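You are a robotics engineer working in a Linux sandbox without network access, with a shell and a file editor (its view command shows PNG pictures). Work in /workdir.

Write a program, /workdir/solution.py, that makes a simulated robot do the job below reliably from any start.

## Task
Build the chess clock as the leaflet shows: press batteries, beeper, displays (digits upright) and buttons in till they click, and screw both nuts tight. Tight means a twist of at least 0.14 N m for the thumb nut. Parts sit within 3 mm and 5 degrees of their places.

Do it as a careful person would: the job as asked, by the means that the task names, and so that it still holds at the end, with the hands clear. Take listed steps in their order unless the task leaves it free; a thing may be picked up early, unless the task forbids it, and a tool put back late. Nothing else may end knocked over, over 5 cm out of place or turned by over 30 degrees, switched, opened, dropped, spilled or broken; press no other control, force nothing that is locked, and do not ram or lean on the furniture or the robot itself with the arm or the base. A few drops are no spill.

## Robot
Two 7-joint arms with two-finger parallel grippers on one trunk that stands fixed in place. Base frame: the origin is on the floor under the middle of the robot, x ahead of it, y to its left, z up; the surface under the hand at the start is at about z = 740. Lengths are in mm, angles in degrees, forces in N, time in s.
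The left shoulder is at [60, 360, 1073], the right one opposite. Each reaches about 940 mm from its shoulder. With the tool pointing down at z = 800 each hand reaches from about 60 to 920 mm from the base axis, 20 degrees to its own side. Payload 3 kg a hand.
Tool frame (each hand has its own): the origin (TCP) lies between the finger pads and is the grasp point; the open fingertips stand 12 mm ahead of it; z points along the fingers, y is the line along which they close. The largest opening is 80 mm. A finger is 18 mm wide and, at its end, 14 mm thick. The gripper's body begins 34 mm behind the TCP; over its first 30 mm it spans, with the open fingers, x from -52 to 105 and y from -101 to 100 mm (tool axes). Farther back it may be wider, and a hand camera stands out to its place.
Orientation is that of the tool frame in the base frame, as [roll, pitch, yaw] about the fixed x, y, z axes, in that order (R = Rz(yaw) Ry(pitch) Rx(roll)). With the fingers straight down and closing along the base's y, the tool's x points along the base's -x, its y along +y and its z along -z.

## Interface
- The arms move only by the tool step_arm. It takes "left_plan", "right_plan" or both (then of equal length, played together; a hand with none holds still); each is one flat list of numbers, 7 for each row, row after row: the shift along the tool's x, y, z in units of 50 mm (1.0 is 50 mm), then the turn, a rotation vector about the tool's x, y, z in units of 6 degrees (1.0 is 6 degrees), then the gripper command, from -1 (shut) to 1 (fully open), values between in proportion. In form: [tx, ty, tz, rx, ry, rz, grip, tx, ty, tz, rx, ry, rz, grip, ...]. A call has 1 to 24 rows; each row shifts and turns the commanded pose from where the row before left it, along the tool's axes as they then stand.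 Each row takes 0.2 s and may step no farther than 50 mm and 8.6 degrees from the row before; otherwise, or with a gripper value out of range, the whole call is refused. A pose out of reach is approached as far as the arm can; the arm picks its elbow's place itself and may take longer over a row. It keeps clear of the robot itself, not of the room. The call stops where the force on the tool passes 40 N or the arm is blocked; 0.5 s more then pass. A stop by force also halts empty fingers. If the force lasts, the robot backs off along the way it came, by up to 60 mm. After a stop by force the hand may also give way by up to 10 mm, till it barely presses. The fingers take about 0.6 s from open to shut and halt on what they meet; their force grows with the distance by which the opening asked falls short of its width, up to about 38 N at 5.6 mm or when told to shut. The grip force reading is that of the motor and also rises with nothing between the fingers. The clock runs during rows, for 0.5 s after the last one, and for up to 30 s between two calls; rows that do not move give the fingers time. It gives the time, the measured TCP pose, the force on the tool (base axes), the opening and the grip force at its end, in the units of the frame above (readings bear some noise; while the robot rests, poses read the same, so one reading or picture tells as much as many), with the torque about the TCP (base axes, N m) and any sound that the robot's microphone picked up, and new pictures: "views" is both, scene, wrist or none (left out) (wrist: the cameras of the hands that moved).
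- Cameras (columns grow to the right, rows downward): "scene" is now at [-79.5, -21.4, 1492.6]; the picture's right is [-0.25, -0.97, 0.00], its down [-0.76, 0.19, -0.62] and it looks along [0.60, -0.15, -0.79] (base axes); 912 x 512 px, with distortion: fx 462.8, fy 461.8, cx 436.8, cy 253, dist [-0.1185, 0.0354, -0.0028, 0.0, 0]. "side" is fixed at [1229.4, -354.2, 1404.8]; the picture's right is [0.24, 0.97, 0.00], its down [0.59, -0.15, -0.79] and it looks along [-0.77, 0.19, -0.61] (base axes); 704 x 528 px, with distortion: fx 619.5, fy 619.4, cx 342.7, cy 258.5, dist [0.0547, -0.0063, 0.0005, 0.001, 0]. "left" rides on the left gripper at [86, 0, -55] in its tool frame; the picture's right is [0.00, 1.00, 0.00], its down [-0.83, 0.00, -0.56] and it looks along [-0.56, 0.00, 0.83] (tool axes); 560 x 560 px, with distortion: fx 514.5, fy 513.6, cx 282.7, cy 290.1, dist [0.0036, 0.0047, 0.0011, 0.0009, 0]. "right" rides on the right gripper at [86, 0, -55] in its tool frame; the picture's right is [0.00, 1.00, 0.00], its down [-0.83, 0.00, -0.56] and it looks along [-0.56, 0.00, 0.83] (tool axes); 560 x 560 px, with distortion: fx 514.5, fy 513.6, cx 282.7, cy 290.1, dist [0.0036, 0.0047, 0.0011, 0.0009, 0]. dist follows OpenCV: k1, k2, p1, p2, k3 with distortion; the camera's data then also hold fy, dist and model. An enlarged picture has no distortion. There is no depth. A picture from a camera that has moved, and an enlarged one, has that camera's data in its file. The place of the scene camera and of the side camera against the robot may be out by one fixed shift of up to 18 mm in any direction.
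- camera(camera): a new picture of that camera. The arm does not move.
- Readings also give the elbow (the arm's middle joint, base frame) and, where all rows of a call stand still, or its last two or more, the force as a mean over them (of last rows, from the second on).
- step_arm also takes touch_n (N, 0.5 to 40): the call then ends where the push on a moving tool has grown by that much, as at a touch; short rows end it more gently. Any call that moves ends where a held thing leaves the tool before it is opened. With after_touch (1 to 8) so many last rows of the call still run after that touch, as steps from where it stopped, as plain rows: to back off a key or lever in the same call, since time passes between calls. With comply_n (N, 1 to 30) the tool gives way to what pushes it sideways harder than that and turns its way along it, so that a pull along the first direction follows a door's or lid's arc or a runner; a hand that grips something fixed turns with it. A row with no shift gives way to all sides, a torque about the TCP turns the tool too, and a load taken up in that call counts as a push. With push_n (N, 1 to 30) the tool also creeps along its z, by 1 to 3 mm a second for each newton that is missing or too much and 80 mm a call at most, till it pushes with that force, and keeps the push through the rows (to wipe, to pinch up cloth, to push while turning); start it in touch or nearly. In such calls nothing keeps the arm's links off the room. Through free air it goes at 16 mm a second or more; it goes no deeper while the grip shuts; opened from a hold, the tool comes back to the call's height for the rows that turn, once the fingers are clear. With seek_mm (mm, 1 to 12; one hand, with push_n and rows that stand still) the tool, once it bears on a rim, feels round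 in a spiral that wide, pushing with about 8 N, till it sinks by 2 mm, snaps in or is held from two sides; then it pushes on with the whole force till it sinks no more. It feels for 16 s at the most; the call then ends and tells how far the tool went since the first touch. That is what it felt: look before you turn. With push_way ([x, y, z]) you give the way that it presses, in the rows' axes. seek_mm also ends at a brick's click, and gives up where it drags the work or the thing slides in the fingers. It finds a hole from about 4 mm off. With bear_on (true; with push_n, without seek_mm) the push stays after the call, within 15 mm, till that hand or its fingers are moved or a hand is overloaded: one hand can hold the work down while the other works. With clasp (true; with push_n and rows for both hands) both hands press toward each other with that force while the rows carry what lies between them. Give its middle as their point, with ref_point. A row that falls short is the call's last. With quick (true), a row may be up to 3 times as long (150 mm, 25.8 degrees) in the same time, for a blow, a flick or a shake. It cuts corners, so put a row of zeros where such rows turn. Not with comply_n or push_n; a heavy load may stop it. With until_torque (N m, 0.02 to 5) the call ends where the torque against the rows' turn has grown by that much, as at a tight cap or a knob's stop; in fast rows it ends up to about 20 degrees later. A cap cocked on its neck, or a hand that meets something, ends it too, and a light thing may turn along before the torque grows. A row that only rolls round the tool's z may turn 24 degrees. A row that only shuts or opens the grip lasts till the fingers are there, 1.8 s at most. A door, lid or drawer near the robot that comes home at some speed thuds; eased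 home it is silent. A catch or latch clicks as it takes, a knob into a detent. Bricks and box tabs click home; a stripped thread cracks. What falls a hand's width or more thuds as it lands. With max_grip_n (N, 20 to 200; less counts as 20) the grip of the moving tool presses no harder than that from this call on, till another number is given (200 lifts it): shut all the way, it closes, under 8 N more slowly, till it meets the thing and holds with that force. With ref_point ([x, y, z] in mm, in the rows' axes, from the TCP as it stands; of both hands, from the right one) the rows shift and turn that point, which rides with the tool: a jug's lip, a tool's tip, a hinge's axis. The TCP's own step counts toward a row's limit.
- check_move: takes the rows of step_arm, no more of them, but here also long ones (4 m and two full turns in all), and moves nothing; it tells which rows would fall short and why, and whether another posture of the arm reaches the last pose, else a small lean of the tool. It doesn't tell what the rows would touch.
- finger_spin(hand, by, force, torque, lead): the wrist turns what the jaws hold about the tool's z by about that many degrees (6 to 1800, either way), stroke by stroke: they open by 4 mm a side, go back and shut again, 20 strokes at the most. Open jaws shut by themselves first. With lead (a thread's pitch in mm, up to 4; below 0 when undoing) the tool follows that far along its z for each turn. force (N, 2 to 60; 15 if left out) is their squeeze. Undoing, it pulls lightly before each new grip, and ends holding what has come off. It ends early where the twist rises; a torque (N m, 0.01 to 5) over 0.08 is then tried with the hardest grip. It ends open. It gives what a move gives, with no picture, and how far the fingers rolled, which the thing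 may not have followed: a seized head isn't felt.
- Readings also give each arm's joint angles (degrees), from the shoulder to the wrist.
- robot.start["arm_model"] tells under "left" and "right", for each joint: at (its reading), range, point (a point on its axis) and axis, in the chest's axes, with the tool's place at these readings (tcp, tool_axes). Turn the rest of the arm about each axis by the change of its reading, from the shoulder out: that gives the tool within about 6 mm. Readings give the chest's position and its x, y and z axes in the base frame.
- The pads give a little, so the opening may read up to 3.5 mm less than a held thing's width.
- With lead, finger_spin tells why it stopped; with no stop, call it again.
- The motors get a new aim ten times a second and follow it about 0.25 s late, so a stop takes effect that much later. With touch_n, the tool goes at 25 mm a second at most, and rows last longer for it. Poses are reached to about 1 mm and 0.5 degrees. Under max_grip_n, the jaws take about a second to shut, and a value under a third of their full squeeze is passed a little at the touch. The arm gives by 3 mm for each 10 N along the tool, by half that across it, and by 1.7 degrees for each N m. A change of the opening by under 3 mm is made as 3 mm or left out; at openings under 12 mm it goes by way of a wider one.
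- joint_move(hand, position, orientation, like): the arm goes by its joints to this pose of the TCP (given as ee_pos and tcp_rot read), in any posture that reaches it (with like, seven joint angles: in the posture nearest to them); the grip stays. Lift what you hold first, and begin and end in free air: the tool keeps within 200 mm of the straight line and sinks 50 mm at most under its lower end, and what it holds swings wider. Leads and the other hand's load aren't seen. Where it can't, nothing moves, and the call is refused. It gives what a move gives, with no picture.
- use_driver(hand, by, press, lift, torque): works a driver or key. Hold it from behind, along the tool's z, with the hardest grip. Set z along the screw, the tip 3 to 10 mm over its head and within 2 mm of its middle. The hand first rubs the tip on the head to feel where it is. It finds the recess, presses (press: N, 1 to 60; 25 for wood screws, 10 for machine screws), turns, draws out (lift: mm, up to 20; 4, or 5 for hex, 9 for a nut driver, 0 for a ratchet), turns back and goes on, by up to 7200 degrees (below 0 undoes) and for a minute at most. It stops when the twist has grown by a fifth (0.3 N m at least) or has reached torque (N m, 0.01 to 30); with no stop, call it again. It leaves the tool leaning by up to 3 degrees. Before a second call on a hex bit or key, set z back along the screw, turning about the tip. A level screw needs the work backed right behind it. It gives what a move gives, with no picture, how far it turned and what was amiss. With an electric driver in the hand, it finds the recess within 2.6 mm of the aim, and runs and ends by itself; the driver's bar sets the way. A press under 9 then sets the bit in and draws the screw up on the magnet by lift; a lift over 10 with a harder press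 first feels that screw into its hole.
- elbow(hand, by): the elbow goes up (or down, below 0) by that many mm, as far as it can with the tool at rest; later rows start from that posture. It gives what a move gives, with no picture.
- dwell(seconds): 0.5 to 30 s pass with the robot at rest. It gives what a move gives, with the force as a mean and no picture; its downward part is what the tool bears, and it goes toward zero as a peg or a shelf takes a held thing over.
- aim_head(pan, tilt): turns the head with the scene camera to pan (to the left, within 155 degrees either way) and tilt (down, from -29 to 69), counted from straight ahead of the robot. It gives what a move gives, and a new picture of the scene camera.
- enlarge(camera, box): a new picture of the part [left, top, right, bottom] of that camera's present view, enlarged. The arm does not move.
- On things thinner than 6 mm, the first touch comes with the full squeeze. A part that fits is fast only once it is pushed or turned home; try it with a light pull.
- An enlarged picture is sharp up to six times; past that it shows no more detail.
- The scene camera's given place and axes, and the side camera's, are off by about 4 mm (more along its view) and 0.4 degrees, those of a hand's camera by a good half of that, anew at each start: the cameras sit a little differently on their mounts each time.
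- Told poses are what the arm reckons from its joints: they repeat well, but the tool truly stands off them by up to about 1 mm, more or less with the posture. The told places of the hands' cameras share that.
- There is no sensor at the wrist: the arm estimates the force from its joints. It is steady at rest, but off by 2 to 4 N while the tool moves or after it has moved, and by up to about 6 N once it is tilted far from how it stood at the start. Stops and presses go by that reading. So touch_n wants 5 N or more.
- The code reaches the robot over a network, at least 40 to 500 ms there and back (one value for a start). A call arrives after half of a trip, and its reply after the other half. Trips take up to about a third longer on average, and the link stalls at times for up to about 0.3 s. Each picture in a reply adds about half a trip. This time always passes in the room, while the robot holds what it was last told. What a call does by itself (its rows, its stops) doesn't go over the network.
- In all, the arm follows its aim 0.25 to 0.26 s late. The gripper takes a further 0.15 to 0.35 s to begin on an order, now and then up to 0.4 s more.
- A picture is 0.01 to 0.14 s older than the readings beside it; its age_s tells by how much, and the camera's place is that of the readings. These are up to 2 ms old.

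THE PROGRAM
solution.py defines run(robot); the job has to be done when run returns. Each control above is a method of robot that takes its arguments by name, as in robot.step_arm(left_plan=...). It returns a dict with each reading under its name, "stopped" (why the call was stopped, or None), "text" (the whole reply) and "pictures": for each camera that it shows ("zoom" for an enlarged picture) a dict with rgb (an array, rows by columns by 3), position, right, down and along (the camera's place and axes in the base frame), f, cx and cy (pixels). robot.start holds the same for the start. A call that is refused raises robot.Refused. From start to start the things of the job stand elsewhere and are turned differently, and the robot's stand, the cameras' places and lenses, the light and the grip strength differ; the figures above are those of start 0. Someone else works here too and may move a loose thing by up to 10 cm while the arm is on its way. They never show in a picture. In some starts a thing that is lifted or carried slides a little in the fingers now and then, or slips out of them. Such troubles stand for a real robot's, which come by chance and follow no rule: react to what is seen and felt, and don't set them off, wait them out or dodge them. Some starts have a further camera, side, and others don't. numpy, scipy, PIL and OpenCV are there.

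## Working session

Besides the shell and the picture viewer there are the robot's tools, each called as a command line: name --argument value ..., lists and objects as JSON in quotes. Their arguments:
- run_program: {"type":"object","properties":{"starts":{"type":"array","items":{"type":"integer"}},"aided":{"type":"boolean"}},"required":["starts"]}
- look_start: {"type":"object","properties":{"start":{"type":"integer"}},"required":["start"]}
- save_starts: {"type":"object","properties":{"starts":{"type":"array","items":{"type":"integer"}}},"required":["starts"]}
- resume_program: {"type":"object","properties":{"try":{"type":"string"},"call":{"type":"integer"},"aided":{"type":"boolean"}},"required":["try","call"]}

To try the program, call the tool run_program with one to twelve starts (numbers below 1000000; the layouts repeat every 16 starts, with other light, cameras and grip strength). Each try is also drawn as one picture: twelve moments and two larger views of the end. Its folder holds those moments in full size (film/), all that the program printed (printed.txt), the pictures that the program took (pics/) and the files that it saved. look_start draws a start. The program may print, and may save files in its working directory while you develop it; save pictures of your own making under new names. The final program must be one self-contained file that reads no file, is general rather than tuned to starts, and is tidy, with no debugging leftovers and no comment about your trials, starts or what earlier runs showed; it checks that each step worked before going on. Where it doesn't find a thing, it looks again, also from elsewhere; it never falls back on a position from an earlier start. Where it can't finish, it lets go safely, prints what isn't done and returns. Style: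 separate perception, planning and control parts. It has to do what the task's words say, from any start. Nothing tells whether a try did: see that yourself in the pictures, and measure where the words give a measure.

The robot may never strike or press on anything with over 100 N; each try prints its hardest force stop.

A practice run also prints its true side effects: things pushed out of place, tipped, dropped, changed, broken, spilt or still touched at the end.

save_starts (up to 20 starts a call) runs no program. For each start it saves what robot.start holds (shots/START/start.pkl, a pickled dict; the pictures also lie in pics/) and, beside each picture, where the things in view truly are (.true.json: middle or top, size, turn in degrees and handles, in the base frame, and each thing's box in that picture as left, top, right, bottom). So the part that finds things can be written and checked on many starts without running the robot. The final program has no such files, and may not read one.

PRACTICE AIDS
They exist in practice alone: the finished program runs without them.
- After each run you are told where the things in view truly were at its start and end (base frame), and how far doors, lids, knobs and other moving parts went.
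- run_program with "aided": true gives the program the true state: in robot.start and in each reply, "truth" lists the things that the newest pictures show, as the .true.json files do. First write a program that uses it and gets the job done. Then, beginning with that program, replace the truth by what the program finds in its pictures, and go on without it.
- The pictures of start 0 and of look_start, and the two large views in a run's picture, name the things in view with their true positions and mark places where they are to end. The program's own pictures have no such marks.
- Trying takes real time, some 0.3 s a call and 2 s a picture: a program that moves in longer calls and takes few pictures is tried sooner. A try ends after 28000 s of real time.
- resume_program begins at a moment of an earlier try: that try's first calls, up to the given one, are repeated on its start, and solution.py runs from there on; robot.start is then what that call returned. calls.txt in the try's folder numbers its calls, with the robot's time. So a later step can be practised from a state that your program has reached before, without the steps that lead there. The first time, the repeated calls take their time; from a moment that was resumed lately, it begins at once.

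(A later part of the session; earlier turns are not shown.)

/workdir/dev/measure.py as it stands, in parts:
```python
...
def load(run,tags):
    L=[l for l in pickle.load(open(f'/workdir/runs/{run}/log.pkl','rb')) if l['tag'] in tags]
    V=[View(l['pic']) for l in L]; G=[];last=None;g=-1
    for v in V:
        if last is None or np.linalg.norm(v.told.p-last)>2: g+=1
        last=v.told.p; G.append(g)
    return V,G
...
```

```bash
cd /workdir && cat src/50_kin.py src/60_control.py dev/collect.py dev/core.py dev/measure.py dev/models0.py dev/mont.py
```

```text
# ======================================================================================
# Planning: reach, clearance and the choice of grasps
# ======================================================================================


class Kinematics:
    """One arm's joints, from the robot's own description of them."""

    EASY = np.array([0.0, 25.0, 0.0, 110.0, 0.0, 50.0, -45.0])
    STIFFNESS = np.array([0.25, 0.2, 1.0, 0.2, 0.3, 0.2, 0.1])

    def __init__(self, model, chest):
        self.rest = np.array(model["at"], float)
        self.limits = np.array(model["range"], float)
        self.points = chest(model["point"])
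        self.axes = unit(model["axis"]) @ chest.R.T
        self.tool = chest @ Pose(model["tcp"], unit(model["tool_axes"]).T)
        self.shoulder = self.points[0]

    def chain(self, joints):
        """Points on the joint axes, the axes and the tool's pose."""
        moved, points, axes = Pose(), [], []
        for point, axis, rot in zip(self.points, self.axes,
                                    turn(self.axes * (joints - self.rest)[:, None])):
            points.append(moved(point))
            axes.append(moved.R @ axis)
            moved = moved @ Pose(point - rot @ point, rot)
        return np.array(points), np.array(axes), moved @ self.tool

    def strain(self, joints):
        """How awkward a posture is: far from the easy one, near a limit, or stretched out."""
        room = np.minimum(joints - self.limits[:, 0], self.limits[:, 1] - joints)
        return float(np.linalg.norm(self.STIFFNESS * (joints - self.EASY))
                     + 2 * np.maximum(25 - room, 0).sum() + 2 * max(60 - joints[3], 0))

    def settle(self, target, seed, bias=None, margin=7.0):
        """Joints that reach target, found from seed and drawn towards bias; None if it fails."""
        low, high = self.limits[:, 0] + margin, self.limits[:, 1] - margin
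        low[3] = max(low[3], 36.0)
        bias = self.EASY if bias is None else bias
        joints = np.clip(seed, low, high)
        for step in range(40):
            points, axes, tool = self.chain(joints)
            miss = target.offset_from(tool) * [1, 1, 1, 4, 4, 4]
            slopes = np.vstack([np.radians(np.cross(axes, tool.p - points)).T, 4 * axes.T])
            pull = (0.05 * self.STIFFNESS) ** 2
            change, free = np.zeros(7), np.ones(7, bool)
            for _ in range(3):
                part = slopes[:, free]
                change[:] = 0
                change[free] = np.linalg.solve(
                    part.T @ part + np.diag(pull[free] + 0.002 + 1e-3 * np.linalg.norm(miss)),
                    part.T @ miss + (pull * (bias - joints))[free])
                stuck = ((joints <= low) & (change < 0)) | ((joints >= high) & (change > 0))
                if not stuck.any():
                    break
                free &= ~stuck
            change *= min(1.0, 30 / max(np.abs(change).max(), 1e-9))
            joints = np.clip(joints + change, low, high)
            if np.abs(change).max() < 0.3:
                break
        miss = target.offset_from(self.chain(joints)[2])
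        return joints if np.linalg.norm(miss[:3]) < 1.5 and np.linalg.norm(miss[3:]) < 1 else None

    def posture(self, target):
        """The least awkward joints for a tool pose, or None where it is out of reach."""
        wrist = target.p - 207 * target.R[:, 2]
        if np.linalg.norm(wrist - self.shoulder) > 810:
            return None
        seed = self.EASY.copy()
        seed[0] = heading(wrist - self.shoulder) * self.axes[0, 2]
        _, axes, tool = self.chain(seed)
        tipped = shortest_turn(tool.R[:, 2], target.R[:, 2])
        roll = turn_of(target.R @ (tipped @ tool.R).T) @ (tipped @ axes[6])
        found = []
        for last in seed[6] + roll + np.array([-360.0, 0.0, 360.0]):
            if self.limits[6, 0] - 50 < last < self.limits[6, 1] + 50:
                found.append(self.settle(target, np.r_[seed[:6], last]))
        return min((joints for joints in found if joints is not None), key=self.strain, default=None)


# ======================================================================================
# Control: the arms and their cameras
# ======================================================================================


class Setback(Exception):
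    """A step did not work out; it may be tried again."""


class Link:
    """Calls the robot and keeps its newest readings."""

    def __init__(self, robot):
        self.robot = robot
        self.readings = dict(robot.start)

    def call(self, name, **arguments):
        try:
            reply = getattr(self.robot, name)(**arguments)
        except self.robot.Refused as refusal:
            raise Setback(f"{name} was refused: {refusal}") from None
        self.readings.update(reply)
        return reply


class Arm:
    """One arm with its gripper and its camera."""

    ROW_SHIFT, ROW_TURN, CALL_ROWS = 45.0, 8.0, 24

    def __init__(self, link, name):
        self.link, self.name = link, name
        start = link.readings
        chest = Pose(start["chest position"], np.array(start["chest axes"], float).T)
        self.kinematics = Kinematics(start["arm_model"][name], chest)
        self.side = 1.0 if name == "left" else -1.0
        self.aim = self.pose                # the commanded pose, from which rows are counted
        self.opening = min(self.width, 80.0)
        self.lens = View(start["pictures"][name])
        self.told_mount = self.pose.inverse() @ self.lens.told
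        self.correction = Pose()

    def reading(self, what):
        return self.link.readings[f"{self.name}_{what}"]

    @property
    def pose(self):
        angles = self.reading("tcp_rot")
        return Pose(self.reading("ee_pos"), Rotation.from_euler("xyz", angles, degrees=True).as_matrix())

    @property
    def joints(self):
        return np.array(self.reading("joint angles"), float)

    @property
    def width(self):
        return float(self.reading("grip_width"))

    @property
    def force(self):
        return np.array(self.reading("contact_force"), float)

    @property
    def mount(self):
        """The camera's pose in the tool frame."""
        return self.told_mount @ self.correction

    def play(self, poses, **options):
        """Sends one row for each pose; returns the last reply."""
        reply = None
        for first in range(0, len(poses), self.CALL_ROWS):
            plan = []
            for pose in poses[first:first + self.CALL_ROWS]:
                step = self.aim.inverse() @ pose
                plan += [*step.p / 50, *turn_of(step.R) / 6, self.opening / 40 - 1]
                self.aim = pose
            try:
                reply = self.link.call("step_arm", **{f"{self.name}_plan": [float(v) for v in plan]}, **options)
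            except Setback:
                self.aim = self.pose
                raise
            if reply["stopped"] or "push_n" in options or "comply_n" in options:
                self.aim = self.pose
                break
        return reply

    def rows_along(self, poses, shift=ROW_SHIFT):
        """Poses one row apart that lead from the present aim through the given ones."""
        rows, last = [], self.aim
        for pose in poses:
            step = pose.offset_from(last)
            count = int(max(np.linalg.norm(step[:3]) / shift, np.linalg.norm(step[3:]) / self.ROW_TURN)) + 1
            rows += [last.towards(pose, (index + 1) / count) for index in range(count)]
            last = pose
        return rows

    def move(self, *poses, shift=ROW_SHIFT):
        """Straight moves through free air."""
        reply = self.play(self.rows_along(poses, shift))
        if reply["stopped"]:
            raise Setback(f"the {self.name} arm was stopped: {reply['stopped']}")
        if np.linalg.norm(self.pose.p - self.aim.p) > 5:
            raise Setback(f"the {self.name} arm fell short of its aim")

    def swing(self, pose, joints):
        """A move by the joints into the given posture."""
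        angles = Rotation.from_matrix(pose.R).as_euler("xyz", degrees=True)
        reply = self.link.call("joint_move", hand=self.name, position=pose.p.tolist(),
                               orientation=angles.tolist(), like=joints.tolist())
        self.aim = self.pose if reply["stopped"] else pose
        if reply["stopped"]:
            raise Setback(f"the {self.name} arm was stopped: {reply['stopped']}")

    def set_opening(self, opening, **options):
        self.opening = float(np.clip(opening, 0, 80))
        return self.play([self.aim], **options)

    def photograph(self, points=None, margin=0.0):
        """A picture of the hand camera, enlarged to the given points and margin (mm) round them."""
        if points is not None:
            self.lens.camera = self.pose @ self.mount
            box = zoom_box(self.lens, np.atleast_2d(points), margin)
            if box is not None:
                reply = self.link.call("enlarge", camera=self.name, box=box)
                return View(reply["pictures"]["zoom"], self.correction)
        return View(self.link.call("camera", camera=self.name)["pictures"][self.name], self.correction)


def zoom_box(view, points, margin):
    """A box of the view's own proportions round the points; None if it is nearly the whole view."""
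    pixels = view.project(points)
    spare = margin * view.scale(points.mean(0))
    low = np.clip(pixels.min(0) - spare, 0, view.size)
    high = np.clip(pixels.max(0) + spare, 0, view.size)
    share = max(((high - low) / view.size).max(), 1 / 5)
    if share > 0.88:
        return None
    half = view.size * share / 2
    middle = np.clip((low + high) / 2, half, view.size - half)
    return [int(round(v)) for v in (*(middle - half), *(middle + half))]


def viewing_pose(arm, point, yaw, lean, distance):
    """The tool pose that puts the point in the middle of the hand camera's picture."""
    axes = tool_axes(yaw, lean)
    return Pose(np.asarray(point, float) - axes @ arm.mount([0, 0, distance]), axes)


import pickle
def run(robot):
    link=Link(robot); A={h:Arm(link,h) for h in('left','right')}; log=[]
    c0=link.call
    def call(name,**k):
        r=c0(name,**k)
        if r.get('pictures'): log.append(dict(tag=TAG[0],pic=list(r['pictures'].values())[0],read={k:v for k,v in link.readings.items() if k not in('pictures','truth','arm_model')},thing=TAG[1]))
        return r
    link.call=call; TAG=['scene',None]
    def travel(a,T):
        q1=a.kinematics.posture(T); q0=a.joints; z=max(880,a.aim.p[2],T.p[2])
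        P=[Pose([*a.aim.p[:2],z],a.aim.R)]; p0=P[0].p; p1=np.array([*T.p[:2],z]); n=int(np.abs(q1-q0).max()/40)+1
        for i in range(1,n): P.append(Pose(p0+(p1-p0)*i/n,a.kinematics.chain(q0+(q1-q0)*i/n)[2].R))
        a.move(*P,Pose(p1,T.R),T)
        if np.abs(a.joints-q1).max()>25: print('reposture',a.joints,q1.round()); a.swing(T,q1)
    def park(a): travel(a,Pose([430,a.side*500,1000],tool_axes(0)))
    for a in A.values(): park(a)
    TAG[0]='head'; r=link.call('aim_head',pan=-6,tilt=47); v=View(r['pictures']['scene']); T=list(r['truth'])
    TAG[0]='tile'
    for x0,x1 in((330,640),(620,1050)):
        for y in(-560,-250,60,370):
            pts=np.array([[x,y+d,745] for x in(x0,x1) for d in(-160,160)]); link.call('enlarge',camera='scene',box=zoom_box(v,pts,5))
    rng=np.random.default_rng(int(T[0]['centre'][0]))
    for h,a in A.items():
        t=[t for t in T if t['name']=='clock case'][0]; c=np.array(t['centre'])-[0,0,10]; TAG[:]=['calib',t]; y0=heading(c-a.kinematics.shoulder)
        for yaw,lean,d in ((0,25,300),(0,0,200),(0,0,280),(-75,0,220),(75,0,220),(-40,20,220),(40,20,220),(0,38,200)):
            U=viewing_pose(a,c,y0+yaw,lean,d)
            if a.kinematics.posture(U) is None: continue
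            travel(a,U); a.photograph()
        for t in sorted(T,key=lambda t:t['centre'][1]):
            c=np.array(t['centre'])
            if (c[1]>0)!=(h=='left'): continue
            TAG[:]=['top',t]; size=max(t['size'])/2; yaw0=heading(c-a.kinematics.shoulder)*.5
            try:
                U=viewing_pose(a,c,yaw0,28,280 if size>50 else 230)
                if a.kinematics.posture(U) is None: print('no top',t); continue
                travel(a,U); a.photograph(c,size+55)
                TAG[0]='hover'
                for yaw,lean in ((yaw0+rng.uniform(-100,100)*(c[0]<740),0),(yaw0,0),(yaw0,12)):
                    U=viewing_pose(a,c,yaw,lean,200 if size>50 else 160)
                    if a.kinematics.posture(U) is not None: break
                else: print('no hover',t); continue
                travel(a,U); a.photograph(c,size+20)
            except Setback as e: print(t['name'],e)
        park(a)
    pickle.dump(log,open('log.pkl','wb'))
import glob,pickle,sys
for f in sorted(glob.glob('/workdir/src/*.py')): exec(compile(open(f).read(),f,'exec'))
def draw(view,shape,pose,k=1,im=None,col=(0,255,255),gain=1.0):
    if im is None: im=cv2.resize(np.clip(view.rgb[...,::-1]*gain,0,255).astype('u1'),None,fx=k,fy=k,interpolation=cv2.INTER_CUBIC)
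    e=Edges(view,shape,pose)
    for u in (e.pixels+.5)*k-.5: cv2.circle(im,(int(u[0]*16),int(u[1]*16)),12,col,-1,cv2.LINE_AA,4)
    return im
sys.path.insert(0,'/workdir/dev')
from mont import mont
exec(open('/workdir/dev/core.py').read())
def bundle(views,groups,shape,pose,reaches,free_sd=(0.5,.1),fix=None,rel=None,verbose=True):
    "pose, camera correction, per-stance offsets"
    G=max(groups)+1; x=np.zeros(12+6*G); 
    sd=np.r_[[100]*6 if fix is None else fix,[3]*3,[.4]*3,np.tile([free_sd[0]]*3+[free_sd[1]]*3,G)]
    def apply(x):
        c=Pose().nudged(x[6:12])
        for v,g in zip(views,groups): v.camera=v.told.nudged(x[12+6*g:18+6*g])@c
        return pose.nudged(x[:6])
    for reach in reaches:
        P=apply(x); E=[Edges(v,shape,P) for v in views]
        for e in E: e.match_contrast(max(1.5,reach*e.view.scale(P.p)))
        for it in range(3):
            P=apply(x); A=np.diag(1/sd**2); b=-x/sd**2; allm=[]
            for e,g in zip(E,groups):
                if not len(e): continue
                m=e.misses(P); J0=e.slopes(P); v=e.view; c=max(.5,reach*v.scale(P.p)/3)
                w=e.weights/(1+(m/c)**2)**2/.5**2/4
                J=np.zeros((len(m),len(x))); J[:,:6]=J0
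                gr=J0[:,:3]; W=P(e.points); Jc=-np.c_[gr,np.radians(np.cross(W-v.camera.p,gr))]
                J[:,12+6*g:18+6*g]=Jc; J[:,6:9]=Jc[:,:3]@v.camera.R; J[:,9:12]=Jc[:,3:]@v.camera.R
                A+=J.T@(J*w[:,None]); b-=J.T@(w*m); allm.append(m[e.weights>.5])
            x+=np.linalg.solve(A,b)
    P=apply(x)
    if verbose: print('pose',P,'cam',x[6:12].round(2),'med',np.median(np.abs(np.concatenate(allm))).round(2)); print(x[12:].reshape(-1,6).round(2))
    return P,x
def report(views,shape,P,reach=1.2,minv=0.08):
    D={}
    for v in views:
        e=Edges(v,shape,P)
        if not len(e): continue
        e.match_contrast(max(2,reach*v.scale(P.p))); m=e.misses(P); g=e.slopes(P)[:,:3]@P.R
        for c in np.unique(e.curves):
            k=e.curves==c; D.setdefault(c,[]).append((e.points[k],g[k],m[k],e.weights[k]))
    for c,l in sorted(D.items()):
        pts,g,m,w=[np.concatenate(a) for a in zip(*l)]
        if w.sum()<8: continue
        if c<=shape.curve_of.max():
            ap=shape.points[shape.curve_of==c]; at=shape.tangents[shape.curve_of==c]; mid=ap.mean(0); ring=np.abs(at.mean(0)).max()<.5
            if ring: rad=np.linalg.norm(ap[0]-mid); g=np.c_[g,(g*unit(pts-mid)).sum(1)]
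        else:
            f=shape.flanks[(c-shape.curve_of.max()-1)//2]; mid=np.array([f[0],f[1],(f[2][1]+f[3][1])/2]); rad=(f[2][0]+f[3][0])/2; ring=True
            g=np.c_[g,(g*unit((pts-mid)*[1,1,0])).sum(1)]
        d=np.zeros(g.shape[1])
        for it in range(15):
            r=m+g@d; ww=w/(1+(r/max(.7,3-it*.4))**2)**2; A=g.T@(g*ww[:,None])+np.eye(len(d))*.5; d=np.linalg.solve(A,-g.T@(ww*m))
        inl=(w*(np.abs(m+g@d)<1)).sum()/w.sum()
        if np.abs(d).max()>minv: print(c,('flank' if c>shape.curve_of.max() else 'ring') if ring else 'L'+'xyz'[np.abs(at[0]).argmax()],mid.round(1),'->',(mid+d[:3]).round(2),(f'r {rad:.2f}->{rad+d[3]:.2f}' if ring else ''),f'n{w.sum():.0f} in{inl:.2f}')
def load(run,tags):
    L=[l for l in pickle.load(open(f'/workdir/runs/{run}/log.pkl','rb')) if l['tag'] in tags]
    V=[View(l['pic']) for l in L]; G=[];last=None;g=-1
    for v in V:
        if last is None or np.linalg.norm(v.told.p-last)>2: g+=1
        last=v.told.p; G.append(g)
    return V,G
np.set_printoptions(suppress=True,linewidth=150)
def dims(sets,reaches,free_sd=(0.3,.04),psd=3):
    """sets: list of dict(build,par,V,G,pose,fix,cam). joint fit of dimension params."""
    cams=sorted({s['cam'] for s in sets}); n=6*len(cams); sd=[3,3,3,.4,.4,.4]*len(cams); pars={}
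    for s in sets:
        if id(s['par']) not in pars: pars[id(s['par'])]=(n,dict(s['par']),s['par']); n+=len(s['par']); sd+=[psd]*len(s['par'])
        s['o']=n; n+=6; sd+=list(s.get('fix',[100]*6)); s['g']=n; g=max(s['G'])+1; n+=6*g; sd+=([free_sd[0]]*3+[free_sd[1]]*3)*g
    sd=np.array(sd,float); x=np.zeros(n)
    for reach in reaches:
        A=np.diag(1/sd**2); b=-x/sd**2; meds=[]
        for s in sets:
            po,p0,par=pars[id(s['par'])]; ci=6*cams.index(s['cam']); c=Pose().nudged(x[ci:ci+6])
            for i,k in enumerate(par): par[k]=p0[k]+x[po+i]
            sh=s['build'](**par); sp=[s['build'](**{**par,k:par[k]+1e-5}) for k in par]
            P=s['P']=s['pose'].nudged(x[s['o']:s['o']+6]); s['shape']=sh; allm=[]
            for v,g in zip(s['V'],s['G']):
                go=s['g']+6*g; v.camera=v.told.nudged(x[go:go+6])@c
                e=Edges(v,sh,P)
                if not len(e): continue
                e.match_contrast(max(1.5,reach*v.scale(P.p))); eye=P.inverse()(v.camera.p); base=sh.edges(eye)[0]
                ix={p.tobytes():i for i,p in enumerate(base)}; idx=[ix[p.tobytes()] for p in e.points]
                m=e.misses(P); J0=e.slopes(P); cc=max(.6,reach*v.scale(P.p)/2); w=e.weights/(1+(m/cc)**2)**2
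                J=np.zeros((len(m),n)); J[:,s['o']:s['o']+6]=J0; gr=J0[:,:3]; W=P(e.points); Jc=-np.c_[gr,np.radians(np.cross(W-v.camera.p,gr))]
                J[:,go:go+6]=Jc; J[:,ci:ci+3]=Jc[:,:3]@v.camera.R; J[:,ci+3:ci+6]=Jc[:,3:]@v.camera.R
                for i,q in enumerate(sp):
                    pe=q.edges(eye)[0]
                    if len(pe)==len(base): J[:,po+i]=(((pe-base)[idx]/1e-5)*(gr@P.R)).sum(1)
                A+=J.T@(J*w[:,None]); b-=J.T@(w*m); allm.append(m[e.weights>.5])
            meds.append(np.median(np.abs(np.concatenate(allm))).round(2))
        x+=1.3*np.linalg.solve(A,b)
    print('med',meds); print('cams',x[:6*len(cams)].round(2))
    for s in sets: print(s['P'],'stance rms',x[s['g']:s['g']+6*(max(s['G'])+1)].reshape(-1,6).std(0).round(2))
    for po,p0,par in pars.values(): print({k:round(float(v),2) for k,v in par.items()})
CASE=dict(H=26,F=3,W=2.5,sx=73,sy=-32,br=5,bz=20,sr=2.5,p1=73,p2=20,py=12,pw=6,pz=20,p3=54,p3y=34,p3l=6,p3w=10,p3z=24,c1=13.6,c2=66.4,by=-14,ct=1.6,cw=10,cz=17,k1=23.5,k2=56.5,kl=6,ky=9,kw=3,kz=15,r1=10,r2=8.3,rz=7,a1=26,a2=42.5,ax=4.3,al=3.5,aw=4,az=32,az0=26)
def case_shape(H,F,W,sx,sy,br,bz,sr,p1,p2,py,pw,pz,p3,p3y,p3l,p3w,p3z,c1,c2,by,ct,cw,cz,k1,k2,kl,ky,kw,kz,r1,r2,rz,a1,a2,ax,al,aw,az,az0):
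    s=Shape(2.5)
    s.bulk(0,0,170,100,0,F)
    for k in(-1,1):
        s.bulk(0,k*(50-W/2),170,W,0,H); s.bulk(k*(85-W/2),0,W,100,0,H)
    s.rect(0,0,170,100,H); s.rect(0,0,170-2*W,100-2*W,H); s.rect(0,0,170,100,0); s.uprights(0,0,170,100,0,H); s.rect(0,0,170-2*W,100-2*W,F)
    for k in(-1,1):
        s.lathe(k*sx,sy,[(br,F),(br,bz),(sr,bz),(sr,47)],rings=[1])
        s.block(k*p1,py,pw,pw,F,pz); s.block(k*p2,py,pw,pw,F,pz); s.block(k*p3,p3y,p3l,p3w,F,p3z)
        for x in (c1,c2): s.block(k*x,by,ct,cw,F,cz)
        for x in (k1,k2):
            s.bulk(k*x,by,kl,20,F,5)
            for y in(-1,1): s.block(k*x,by+y*ky,kl,kw,F,kz)
        for y in (a1,a2): s.block(k*ax,y,al,aw,az0,az)
    for y in (a1,a2): s.bulk(0,y,2*ax+al,aw,F,az0); s.line([-1.5,y+aw/2,az0],[1.5,y+aw/2,az0]); s.line([-1.5,y-aw/2,az0],[1.5,y-aw/2,az0])
    s.ring(0,by,r1,rz); s.ring(0,by,r2,rz)
    return s
COVER=dict(H=14.5,T=28,ry=34,rw=24,rl=140,wx=42,wy=-2.2,wl=60.4,ww=26.4,sx=73,sy=-32,sr=3,b1=13,b2=39,br=7.5,px=50,py=34,pr=4.6,qx=30,qw=14)
def cover_shape(H,T,ry,rw,rl,wx,wy,wl,ww,sx,sy,sr,b1,b2,br,px,py,pr,qx,qw):
    s=Shape(2.5)
    s.block(0,0,170,100,0,H,foot=True)
    s.bulk(0,ry,128,rw,H,T);s.bulk(0,ry,rl,12,H,T); s.rect(0,ry,rl,rw,T,7); s.rect(0,ry,rl,rw,H,7)
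    for k in(-1,1):
        s.rect(k*wx,wy,wl,ww,H); s.ring(k*sx,sy,sr,H); s.ring(k*b1,sy,br,H); s.ring(k*b2,sy,br,H); s.ring(k*px,py,pr,T); s.rect(k*qx,py,qw,qw,T)
    return s
BOARD=dict(H=2,by=12,bl=12,bw=24,bz=14,sx=73,sy=-18,sr=3,gx=42,gy=12,gl=44,gw=6,b1=13,b2=39,pr=2.3,pr2=1.7,pz=8,ix=12.5,ox=71.5,iy=12.5,t=2,fz=5)
def board_shape(H,by,bl,bw,bz,sx,sy,sr,gx,gy,gl,gw,b1,b2,pr,pr2,pz,ix,ox,iy,t,fz):
    s=Shape(2.5)
    s.bulk(0,0,160,60,0,H); s.rect(0,0,160,60,H,3); s.rect(0,0,160,60,0,3)
    s.block(0,by,bl,bw,H,bz,foot=True)
    for k in(-1,1):
        s.ring(k*sx,sy,sr,H); s.rect(k*gx,gy,gl,gw,H)
        for x in(b1,b2): s.lathe(k*x,sy,[(pr,H),(pr,pz-1),(pr2,pz)],rings=[2])
        for x in (ix-t/2,ox+t/2): s.block(k*x,gy,t,2*iy,H,fz,foot=True)
        for x in (ix+8,ox-8):
            for y in(-1,1): s.block(k*x,gy+y*(iy+t/2),16,t,H,fz,foot=True)
    return s
import sys,cv2,numpy as np,pickle
def mont(ims,cols,out,gain=1,size=None):
    if size: ims=[cv2.resize(i,(size,int(size*i.shape[0]/i.shape[1])),interpolation=cv2.INTER_AREA) for i in ims]
    h=max(i.shape[0] for i in ims); w=max(i.shape[1] for i in ims)
    rows=-(-len(ims)//cols); M=np.zeros((rows*h,cols*w,3),np.uint8)
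    for k,i in enumerate(ims): M[k//cols*h:k//cols*h+i.shape[0],k%cols*w:k%cols*w+i.shape[1]]=np.clip(i*float(gain),0,255)
    cv2.imwrite(out,M)
if __name__=='__main__':
    L=pickle.load(open(sys.argv[1]+'/log.pkl','rb')); idx=eval(sys.argv[2])
    mont([L[i]['pic']['rgb'][...,::-1] for i in idx],int(sys.argv[3]),'tmp/a.png',float(sys.argv[4]) if len(sys.argv)>4 else 1,int(sys.argv[5]) if len(sys.argv)>5 else None)
```

View /workdir/start0/pics/000_scene.png

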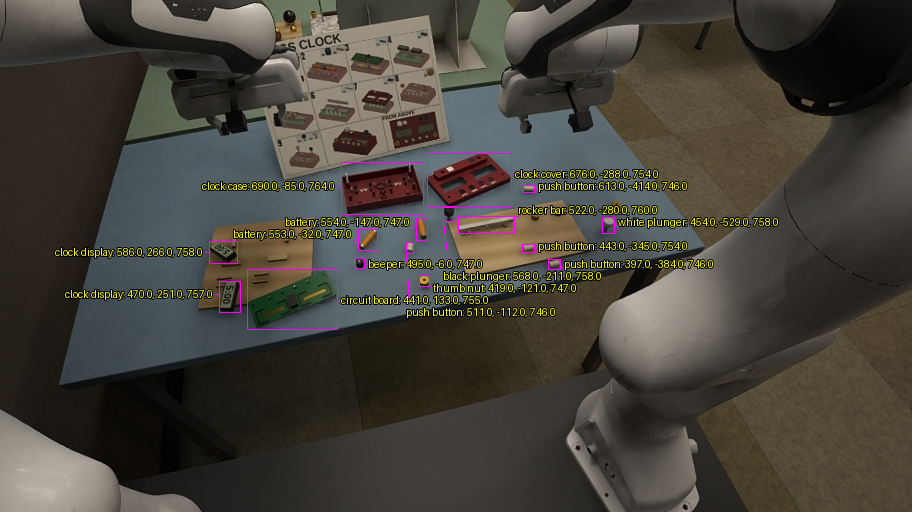

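```bash
cd /workdir && python3 -c "
import pickle
L=pickle.load(open('runs/010_start16/log.pkl','rb'))
for i,l in enumerate(L): print(i,l['tag'],l['thing']['name'] if l['thing'] else '',l['pic']['rgb'].shape,round(l['pic']['f']), l['thing']['centre'] if l['thing'] else '')
print(L[20]['thing'])
"; nproc; free -g; ls runs/010_start16 runs/002_start5 runs/002_start5/pics; cat tmp/truth.py
```

```text
0 head  (512, 912, 3) 430 
1 tile  (514, 912, 3) 1595 
2 tile  (514, 912, 3) 1636 
3 tile  (514, 912, 3) 1566 
4 tile  (514, 912, 3) 1376 
5 tile  (514, 912, 3) 1909 
6 tile  (514, 912, 3) 1923 
7 tile  (514, 912, 3) 1845 
8 tile  (514, 912, 3) 1688 
9 calib clock case (560, 560, 3) 514 [690.0, -85.0, 764.0]
10 calib clock case (560, 560, 3) 514 [690.0, -85.0, 764.0]
11 calib clock case (560, 560, 3) 514 [690.0, -85.0, 764.0]
12 calib clock case (560, 560, 3) 514 [690.0, -85.0, 764.0]
13 top circuit board (560, 560, 3) 514 [441.0, 133.0, 755.0]
14 hover circuit board (560, 560, 3) 514 [441.0, 133.0, 755.0]
15 top clock display (560, 560, 3) 767 [470.0, 251.0, 757.0]
16 hover clock display (560, 560, 3) 916 [470.0, 251.0, 757.0]
17 top clock display (560, 560, 3) 768 [586.0, 266.0, 758.0]
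18 hover clock display (560, 560, 3) 916 [586.0, 266.0, 758.0]
19 calib clock case (560, 560, 3) 514 [690.0, -85.0, 764.0]
20 calib clock case (560, 560, 3) 514 [690.0, -85.0, 764.0]
21 calib clock case (560, 560, 3) 514 [690.0, -85.0, 764.0]
22 calib clock case (560, 560, 3) 514 [690.0, -85.0, 764.0]
23 calib clock case (560, 560, 3) 514 [690.0, -85.0, 764.0]
24 calib clock case (560, 560, 3) 514 [690.0, -85.0, 764.0]
25 calib clock case (560, 560, 3) 514 [690.0, -85.0, 764.0]
26 top white plunger (560, 560, 3) 879 [454.0, -529.0, 758.0]
27 hover white plunger (560, 560, 3) 1160 [454.0, -529.0, 758.0]
28 top push button (560, 560, 3) 975 [613.0, -414.0, 746.0]
29 hover push button (560, 560, 3) 1452 [613.0, -414.0, 746.0]
30 top push button (560, 560, 3) 978 [397.0, -384.0, 746.0]
31 hover push button (560, 560, 3) 1448 [397.0, -384.0, 746.0]
32 top push button (560, 560, 3) 980 [443.0, -345.0, 754.0]
33 hover push button (560, 560, 3) 1460 [443.0, -345.0, 754.0]
34 top clock cover (560, 560, 3) 514 [676.0, -288.0, 754.0]
35 hover clock cover (560, 560, 3) 514 [676.0, -288.0, 754.0]
36 top rocker bar (560, 560, 3) 685 [522.0, -280.0, 760.0]
37 hover rocker bar (560, 560, 3) 702 [522.0, -280.0, 760.0]
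38 top black plunger (560, 560, 3) 880 [568.0, -211.0, 758.0]
39 hover black plunger (560, 560, 3) 1164 [568.0, -211.0, 758.0]
40 top battery (560, 560, 3) 806 [554.0, -147.0, 747.0]
41 hover battery (560, 560, 3) 999 [554.0, -147.0, 747.0]
42 top thumb nut (560, 560, 3) 988 [419.0, -121.0, 747.0]
43 hover thumb nut (560, 560, 3) 1490 [419.0, -121.0, 747.0]
44 top push button (560, 560, 3) 975 [511.0, -112.0, 746.0]
45 hover push button (560, 560, 3) 1448 [511.0, -112.0, 746.0]
46 top battery (560, 560, 3) 806 [553.0, -32.0, 747.0]
47 hover battery (560, 560, 3) 999 [553.0, -32.0, 747.0]
48 top beeper (560, 560, 3) 1020 [495.0, -6.0, 747.0]
49 hover beeper (560, 560, 3) 1607 [495.0, -6.0, 747.0]
{'name': 'clock case', 'centre': [690.0, -85.0, 764.0], 'size': [170.0, 100.0, 49.0], 'yaw': 90.0, 'tilt': 0, 'foot_top_z': [740.0, 789.0]}
2
               total        used        free      shared  buff/cache   available
Mem:               3           0           2           0           0           3
Swap:              0           0           0
runs/002_start5:
calls.txt
film
film.png
pics
printed.txt
solution.py

runs/002_start5/pics:
000_left.json
000_left.png
000_right.json
000_right.png
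000_scene.json
000_scene.png
000_side.json
000_side.png
001_zoom.json
001_zoom.png
002_zoom.json
002_zoom.png
003_zoom.json
003_zoom.png
004_zoom.json
004_zoom.png
005_zoom.json
005_zoom.png
006_zoom.json
006_zoom.png
007_zoom.json
007_zoom.png

runs/010_start16:
calls.txt
film
film.png
log.pkl
pics
printed.txt
solution.py
import json,glob,sys
def things(i):
    out=[]
    for f in glob.glob(f'shots/{i}/pics/*.true.json'):
        for t in json.load(open(f))['things']:
            if not any(t['name']==o['name'] and t['centre']==o['centre'] for o in out): out.append(t)
    return sorted(out,key=lambda t:t['name'])
if __name__=='__main__':
  for i in range(16):
    T=things(i)
    print(i,len(T),'; '.join(f"{t['name'].replace('clock ','').replace('push ','').replace('circuit ','')} {int(t['centre'][0])},{int(t['centre'][1])},{int(t['centre'][2])} y{int(t['yaw'])}"+(f" t{t['tilt']}" if t['tilt'] else '') for t in T))
```

```bash
cd /workdir && python3 dev/mont.py runs/010_start16 "range(1,9)" 2 1.2 800 && cp tmp/a.png tmp/b.png && python3 dev/mont.py runs/010_start16 "list(range(13,19))+list(range(26,50))" 6 1.2 300; python3 tmp/truth.py
```

```text
0 16 battery 553,-32,747 y137; battery 554,-147,747 y-3; beeper 495,-6,747 y149; black plunger 568,-211,758 y171; board 441,133,755 y103 t8; case 690,-85,764 y90; cover 676,-288,754 y-74; display 470,251,757 y166 t8; display 586,266,758 y41 t8; button 511,-112,746 y-17 t90; button 397,-384,746 y-87 t90; button 443,-345,754 y-89 t90; button 613,-414,746 y67 t90; rocker bar 522,-280,760 y-90; thumb nut 419,-121,747 y83; white plunger 454,-529,758 y-108
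1 16 battery 601,67,747 y17 t137; battery 406,-5,747 y121; beeper 574,184,755 y-108; black plunger 429,-455,758 y-79; board 637,248,764 y-95; case 532,-36,764 y-176; cover 725,-368,754 y-12; display 531,265,760 y-55 t11; display 667,-79,747 y-112; button 532,-459,746 y-120 t90; button 526,63,746 y-156 t90; button 485,-457,746 y55 t90; button 408,-505,746 y171 t90; rocker bar 522,-230,760 y-90; thumb nut 604,-484,747 y-163; white plunger 598,-189,758 y-110
2 16 battery 677,29,747 y-177; battery 562,32,747 y160; beeper 697,-18,747 y-23; black plunger 836,-245,758 y-58; board 846,225,753 y-174 t4; case 790,-53,764 y-90; cover 838,-382,754 y37; display 583,-85,747 y78; display 694,-152,747 y40; button 532,-428,746 y120 t90; button 616,-161,746 y-18 t90; button 627,-238,754 y-147 t90; button 754,-220,746 y133 t90; rocker bar 672,-280,760 y-90; thumb nut 645,-36,747 y122; white plunger 604,-532,758 y-100
3 16 battery 563,125,747 y-77; battery 667,108,747 y-19; beeper 506,-59,747 y-112; black plunger 648,-370,766 y-95; board 648,426,756 y-82 t7; case 746,-32,764 y-89; cover 752,-234,754 y108; display 509,386,755 y-18; display 729,222,752 y147 t10; button 728,112,746 y170 t90; button 588,20,746 y-116 t90; button 484,75,746 y125 t90; button 835,-85,746 y-35 t90; rocker bar 622,-180,760 y-90; thumb nut 586,-22,747 y154; white plunger 476,-236,758 y15
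4 16 battery 499,58,747 y-48; battery 760,169,747 y135; beeper 516,-90,747 y152; black plunger 426,-258,758 y-174; board 599,169,763 y-168 t6; case 610,-30,764 y-90; cover 790,-337,754 y-30; display 433,202,747 y110; display 698,4,747 y77; button 760,-60,746 y-87 t90; button 541,-288,754 y-166 t90; button 548,-136,746 y-2 t90; button 690,-477,746 y-175 t90; rocker bar 572,-230,760 y-90; thumb nut 449,-437,747 y173; white plunger 481,-50,758 y117
5 16 battery 465,281,747 y39; battery 554,40,747 y11; beeper 501,-156,747 y67; black plunger 651,-442,758 y37; board 750,259,759 y14 t9; case 587,-93,764 y-87; cover 726,-316,754 y-77; display 510,114,751 y-50 t10; display 608,121,755 y-19; button 630,-330,746 y-166 t90; button 713,-52,746 y108 t90; button 690,-147,746 y5 t90; button 560,-534,746 y48 t90; rocker bar 572,-280,760 y-90; thumb nut 444,-299,747 y174; white plunger 601,-447,766 y-140
6 16 battery 665,-16,747 y89; battery 402,-111,747 y-24; beeper 475,115,755 y-39; black plunger 500,-619,758 y124; board 703,-155,747 y83; case 518,-144,764 y-76; cover 649,-347,754 y-89; display 407,-36,747 y72; display 650,180,755 y36; button 740,-338,746 y143 t90; button 625,-167,746 y57 t90; button 415,-189,746 y172 t90; button 639,-492,746 y179 t90; rocker bar 539,-336,760 y-89; thumb nut 501,-350,755 y68; white plunger 478,-449,766 y-143
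7 16 battery 586,404,747 y-18; battery 594,242,755 y49; beeper 630,-11,747 y-134; black plunger 857,-135,758 y147; board 738,198,763 y-67 t6; case 725,7,764 y-90; cover 877,-284,754 y-22; display 839,238,747 y-75; display 534,194,747 y-105; button 825,-49,746 y12 t90; button 616,-61,746 y-1 t90; button 574,5,746 y-136 t90; button 622,31,746 y13 t90; rocker bar 672,-180,760 y-90; thumb nut 628,-312,755 y-54; white plunger 813,-111,758 y172
8 16 battery 869,219,747 y-107; battery 524,189,747 y102; beeper 711,118,747 y-83; black plunger 658,151,758 y-2; board 609,403,757 y166 t11; case 801,42,764 y-89; cover 818,-204,754 y-110; display 577,43,747 y19; display 588,237,754 y-131 t14; button 650,-18,754 y-142 t90; button 677,45,746 y-42 t90; button 683,-356,746 y-103 t90; button 653,-266,754 y164 t90; rocker bar 682,-83,760 y-91; thumb nut 623,-317,747 y123; white plunger 628,-159,766 y104
9 16 battery 496,169,747 y101; battery 755,-137,747 y99; beeper 501,-44,747 y-109; black plunger 615,-516,758 y81; board 749,128,759 y-23 t13; case 646,-56,764 y89; cover 750,-310,754 y-90; display 519,284,747 y-88; display 589,141,755 y-18; button 899,-318,746 y-73 t90; button 668,-510,746 y61 t90; button 842,-156,746 y-16 t90; button 711,-184,746 y79 t90; rocker bar 642,-261,760 y-90; thumb nut 516,-452,750 y103 t90; white plunger 569,-382,766 y-79
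10 16 battery 613,137,754 y-96 t17; battery 654,142,755 y76 t9; beeper 756,344,755 y22; black plunger 618,-482,758 y-115; board 789,167,752 y78 t8; case 660,-30,764 y-90; cover 802,-305,754 y-106; display 509,187,747 y-106; display 761,-64,747 y167; button 573,96,746 y-101 t90; button 628,-324,754 y89 t90; button 737,-168,746 y-58 t90; button 699,-150,746 y120 t90; rocker bar 609,-219,760 y-91; thumb nut 561,-97,747 y-134; white plunger 569,-235,766 y-15
11 16 battery 617,401,755 y-25 t9; battery 528,307,755 y-14 t9; beeper 597,102,747 y-93; black plunger 802,-254,758 y166; board 728,108,747 y-110; case 553,-17,764 y177; cover 705,-201,754 y-95; display 753,279,751 y139 t8; display 519,171,752 y-124 t9; button 529,104,746 y-177 t90; button 440,-223,746 y153 t90; button 533,-438,746 y171 t90; button 436,-160,746 y-89 t90; rocker bar 572,-180,760 y-90; thumb nut 622,-334,750 y-91 t90; white plunger 651,-331,758 y138
12 16 battery 494,320,747 y157; battery 697,-47,747 y-12; beeper 515,97,747 y-55; black plunger 552,-52,758 y-75; board 759,212,759 y-141 t14; case 656,73,764 y1; cover 774,-167,754 y-172; display 502,183,747 y122; display 645,402,747 y-94; button 814,73,746 y152 t90; button 763,-25,746 y102 t90; button 532,-175,754 y-97 t90; button 633,-466,746 y-150 t90; rocker bar 622,-180,760 y-90; thumb nut 526,-434,747 y122; white plunger 734,-281,758 y66
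13 16 battery 516,447,747 y17; battery 491,196,755 y161 t9; beeper 435,227,747 y69; black plunger 560,-394,758 y17; board 671,226,762 y85 t5; case 633,39,764 y-91; cover 704,-198,754 y-97; display 521,64,747 y103; display 460,106,747 y-90; button 754,77,746 y-82 t90; button 468,17,746 y-54 t90; button 591,-249,754 y-102 t90; button 528,-124,754 y-60 t90; rocker bar 566,-158,760 y-88; thumb nut 425,-372,747 y-2; white plunger 787,-369,758 y93
14 16 battery 497,176,747 y-136; battery 609,395,755 y170 t9; beeper 563,-51,747 y-42; black plunger 523,-350,766 y7; board 778,283,752 y-90 t10; case 635,65,764 y11; cover 850,-320,754 y-26; display 498,258,747 y-130; display 600,222,755 y-6; button 783,-88,746 y10 t90; button 513,-17,746 y-111 t90; button 517,-64,746 y178 t90; button 537,-112,754 y-69 t90; rocker bar 622,-180,760 y-90; thumb nut 775,-196,747 y-120; white plunger 522,-186,766 y-169
15 16 battery 454,116,747 y-116; battery 526,38,747 y-136; beeper 559,329,755 y164; black plunger 563,-431,758 y-92; board 719,171,759 y-59 t14; case 671,12,764 y-178; cover 724,-242,754 y-90; display 522,249,755 y-91; display 581,414,747 y-19; button 462,242,746 y-125 t90; button 553,-111,754 y-19 t90; button 736,-399,746 y-2 t90; button 450,-36,746 y74 t90; rocker bar 586,-163,760 y-91; thumb nut 662,-119,747 y177; white plunger 458,-210,758 y103
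```

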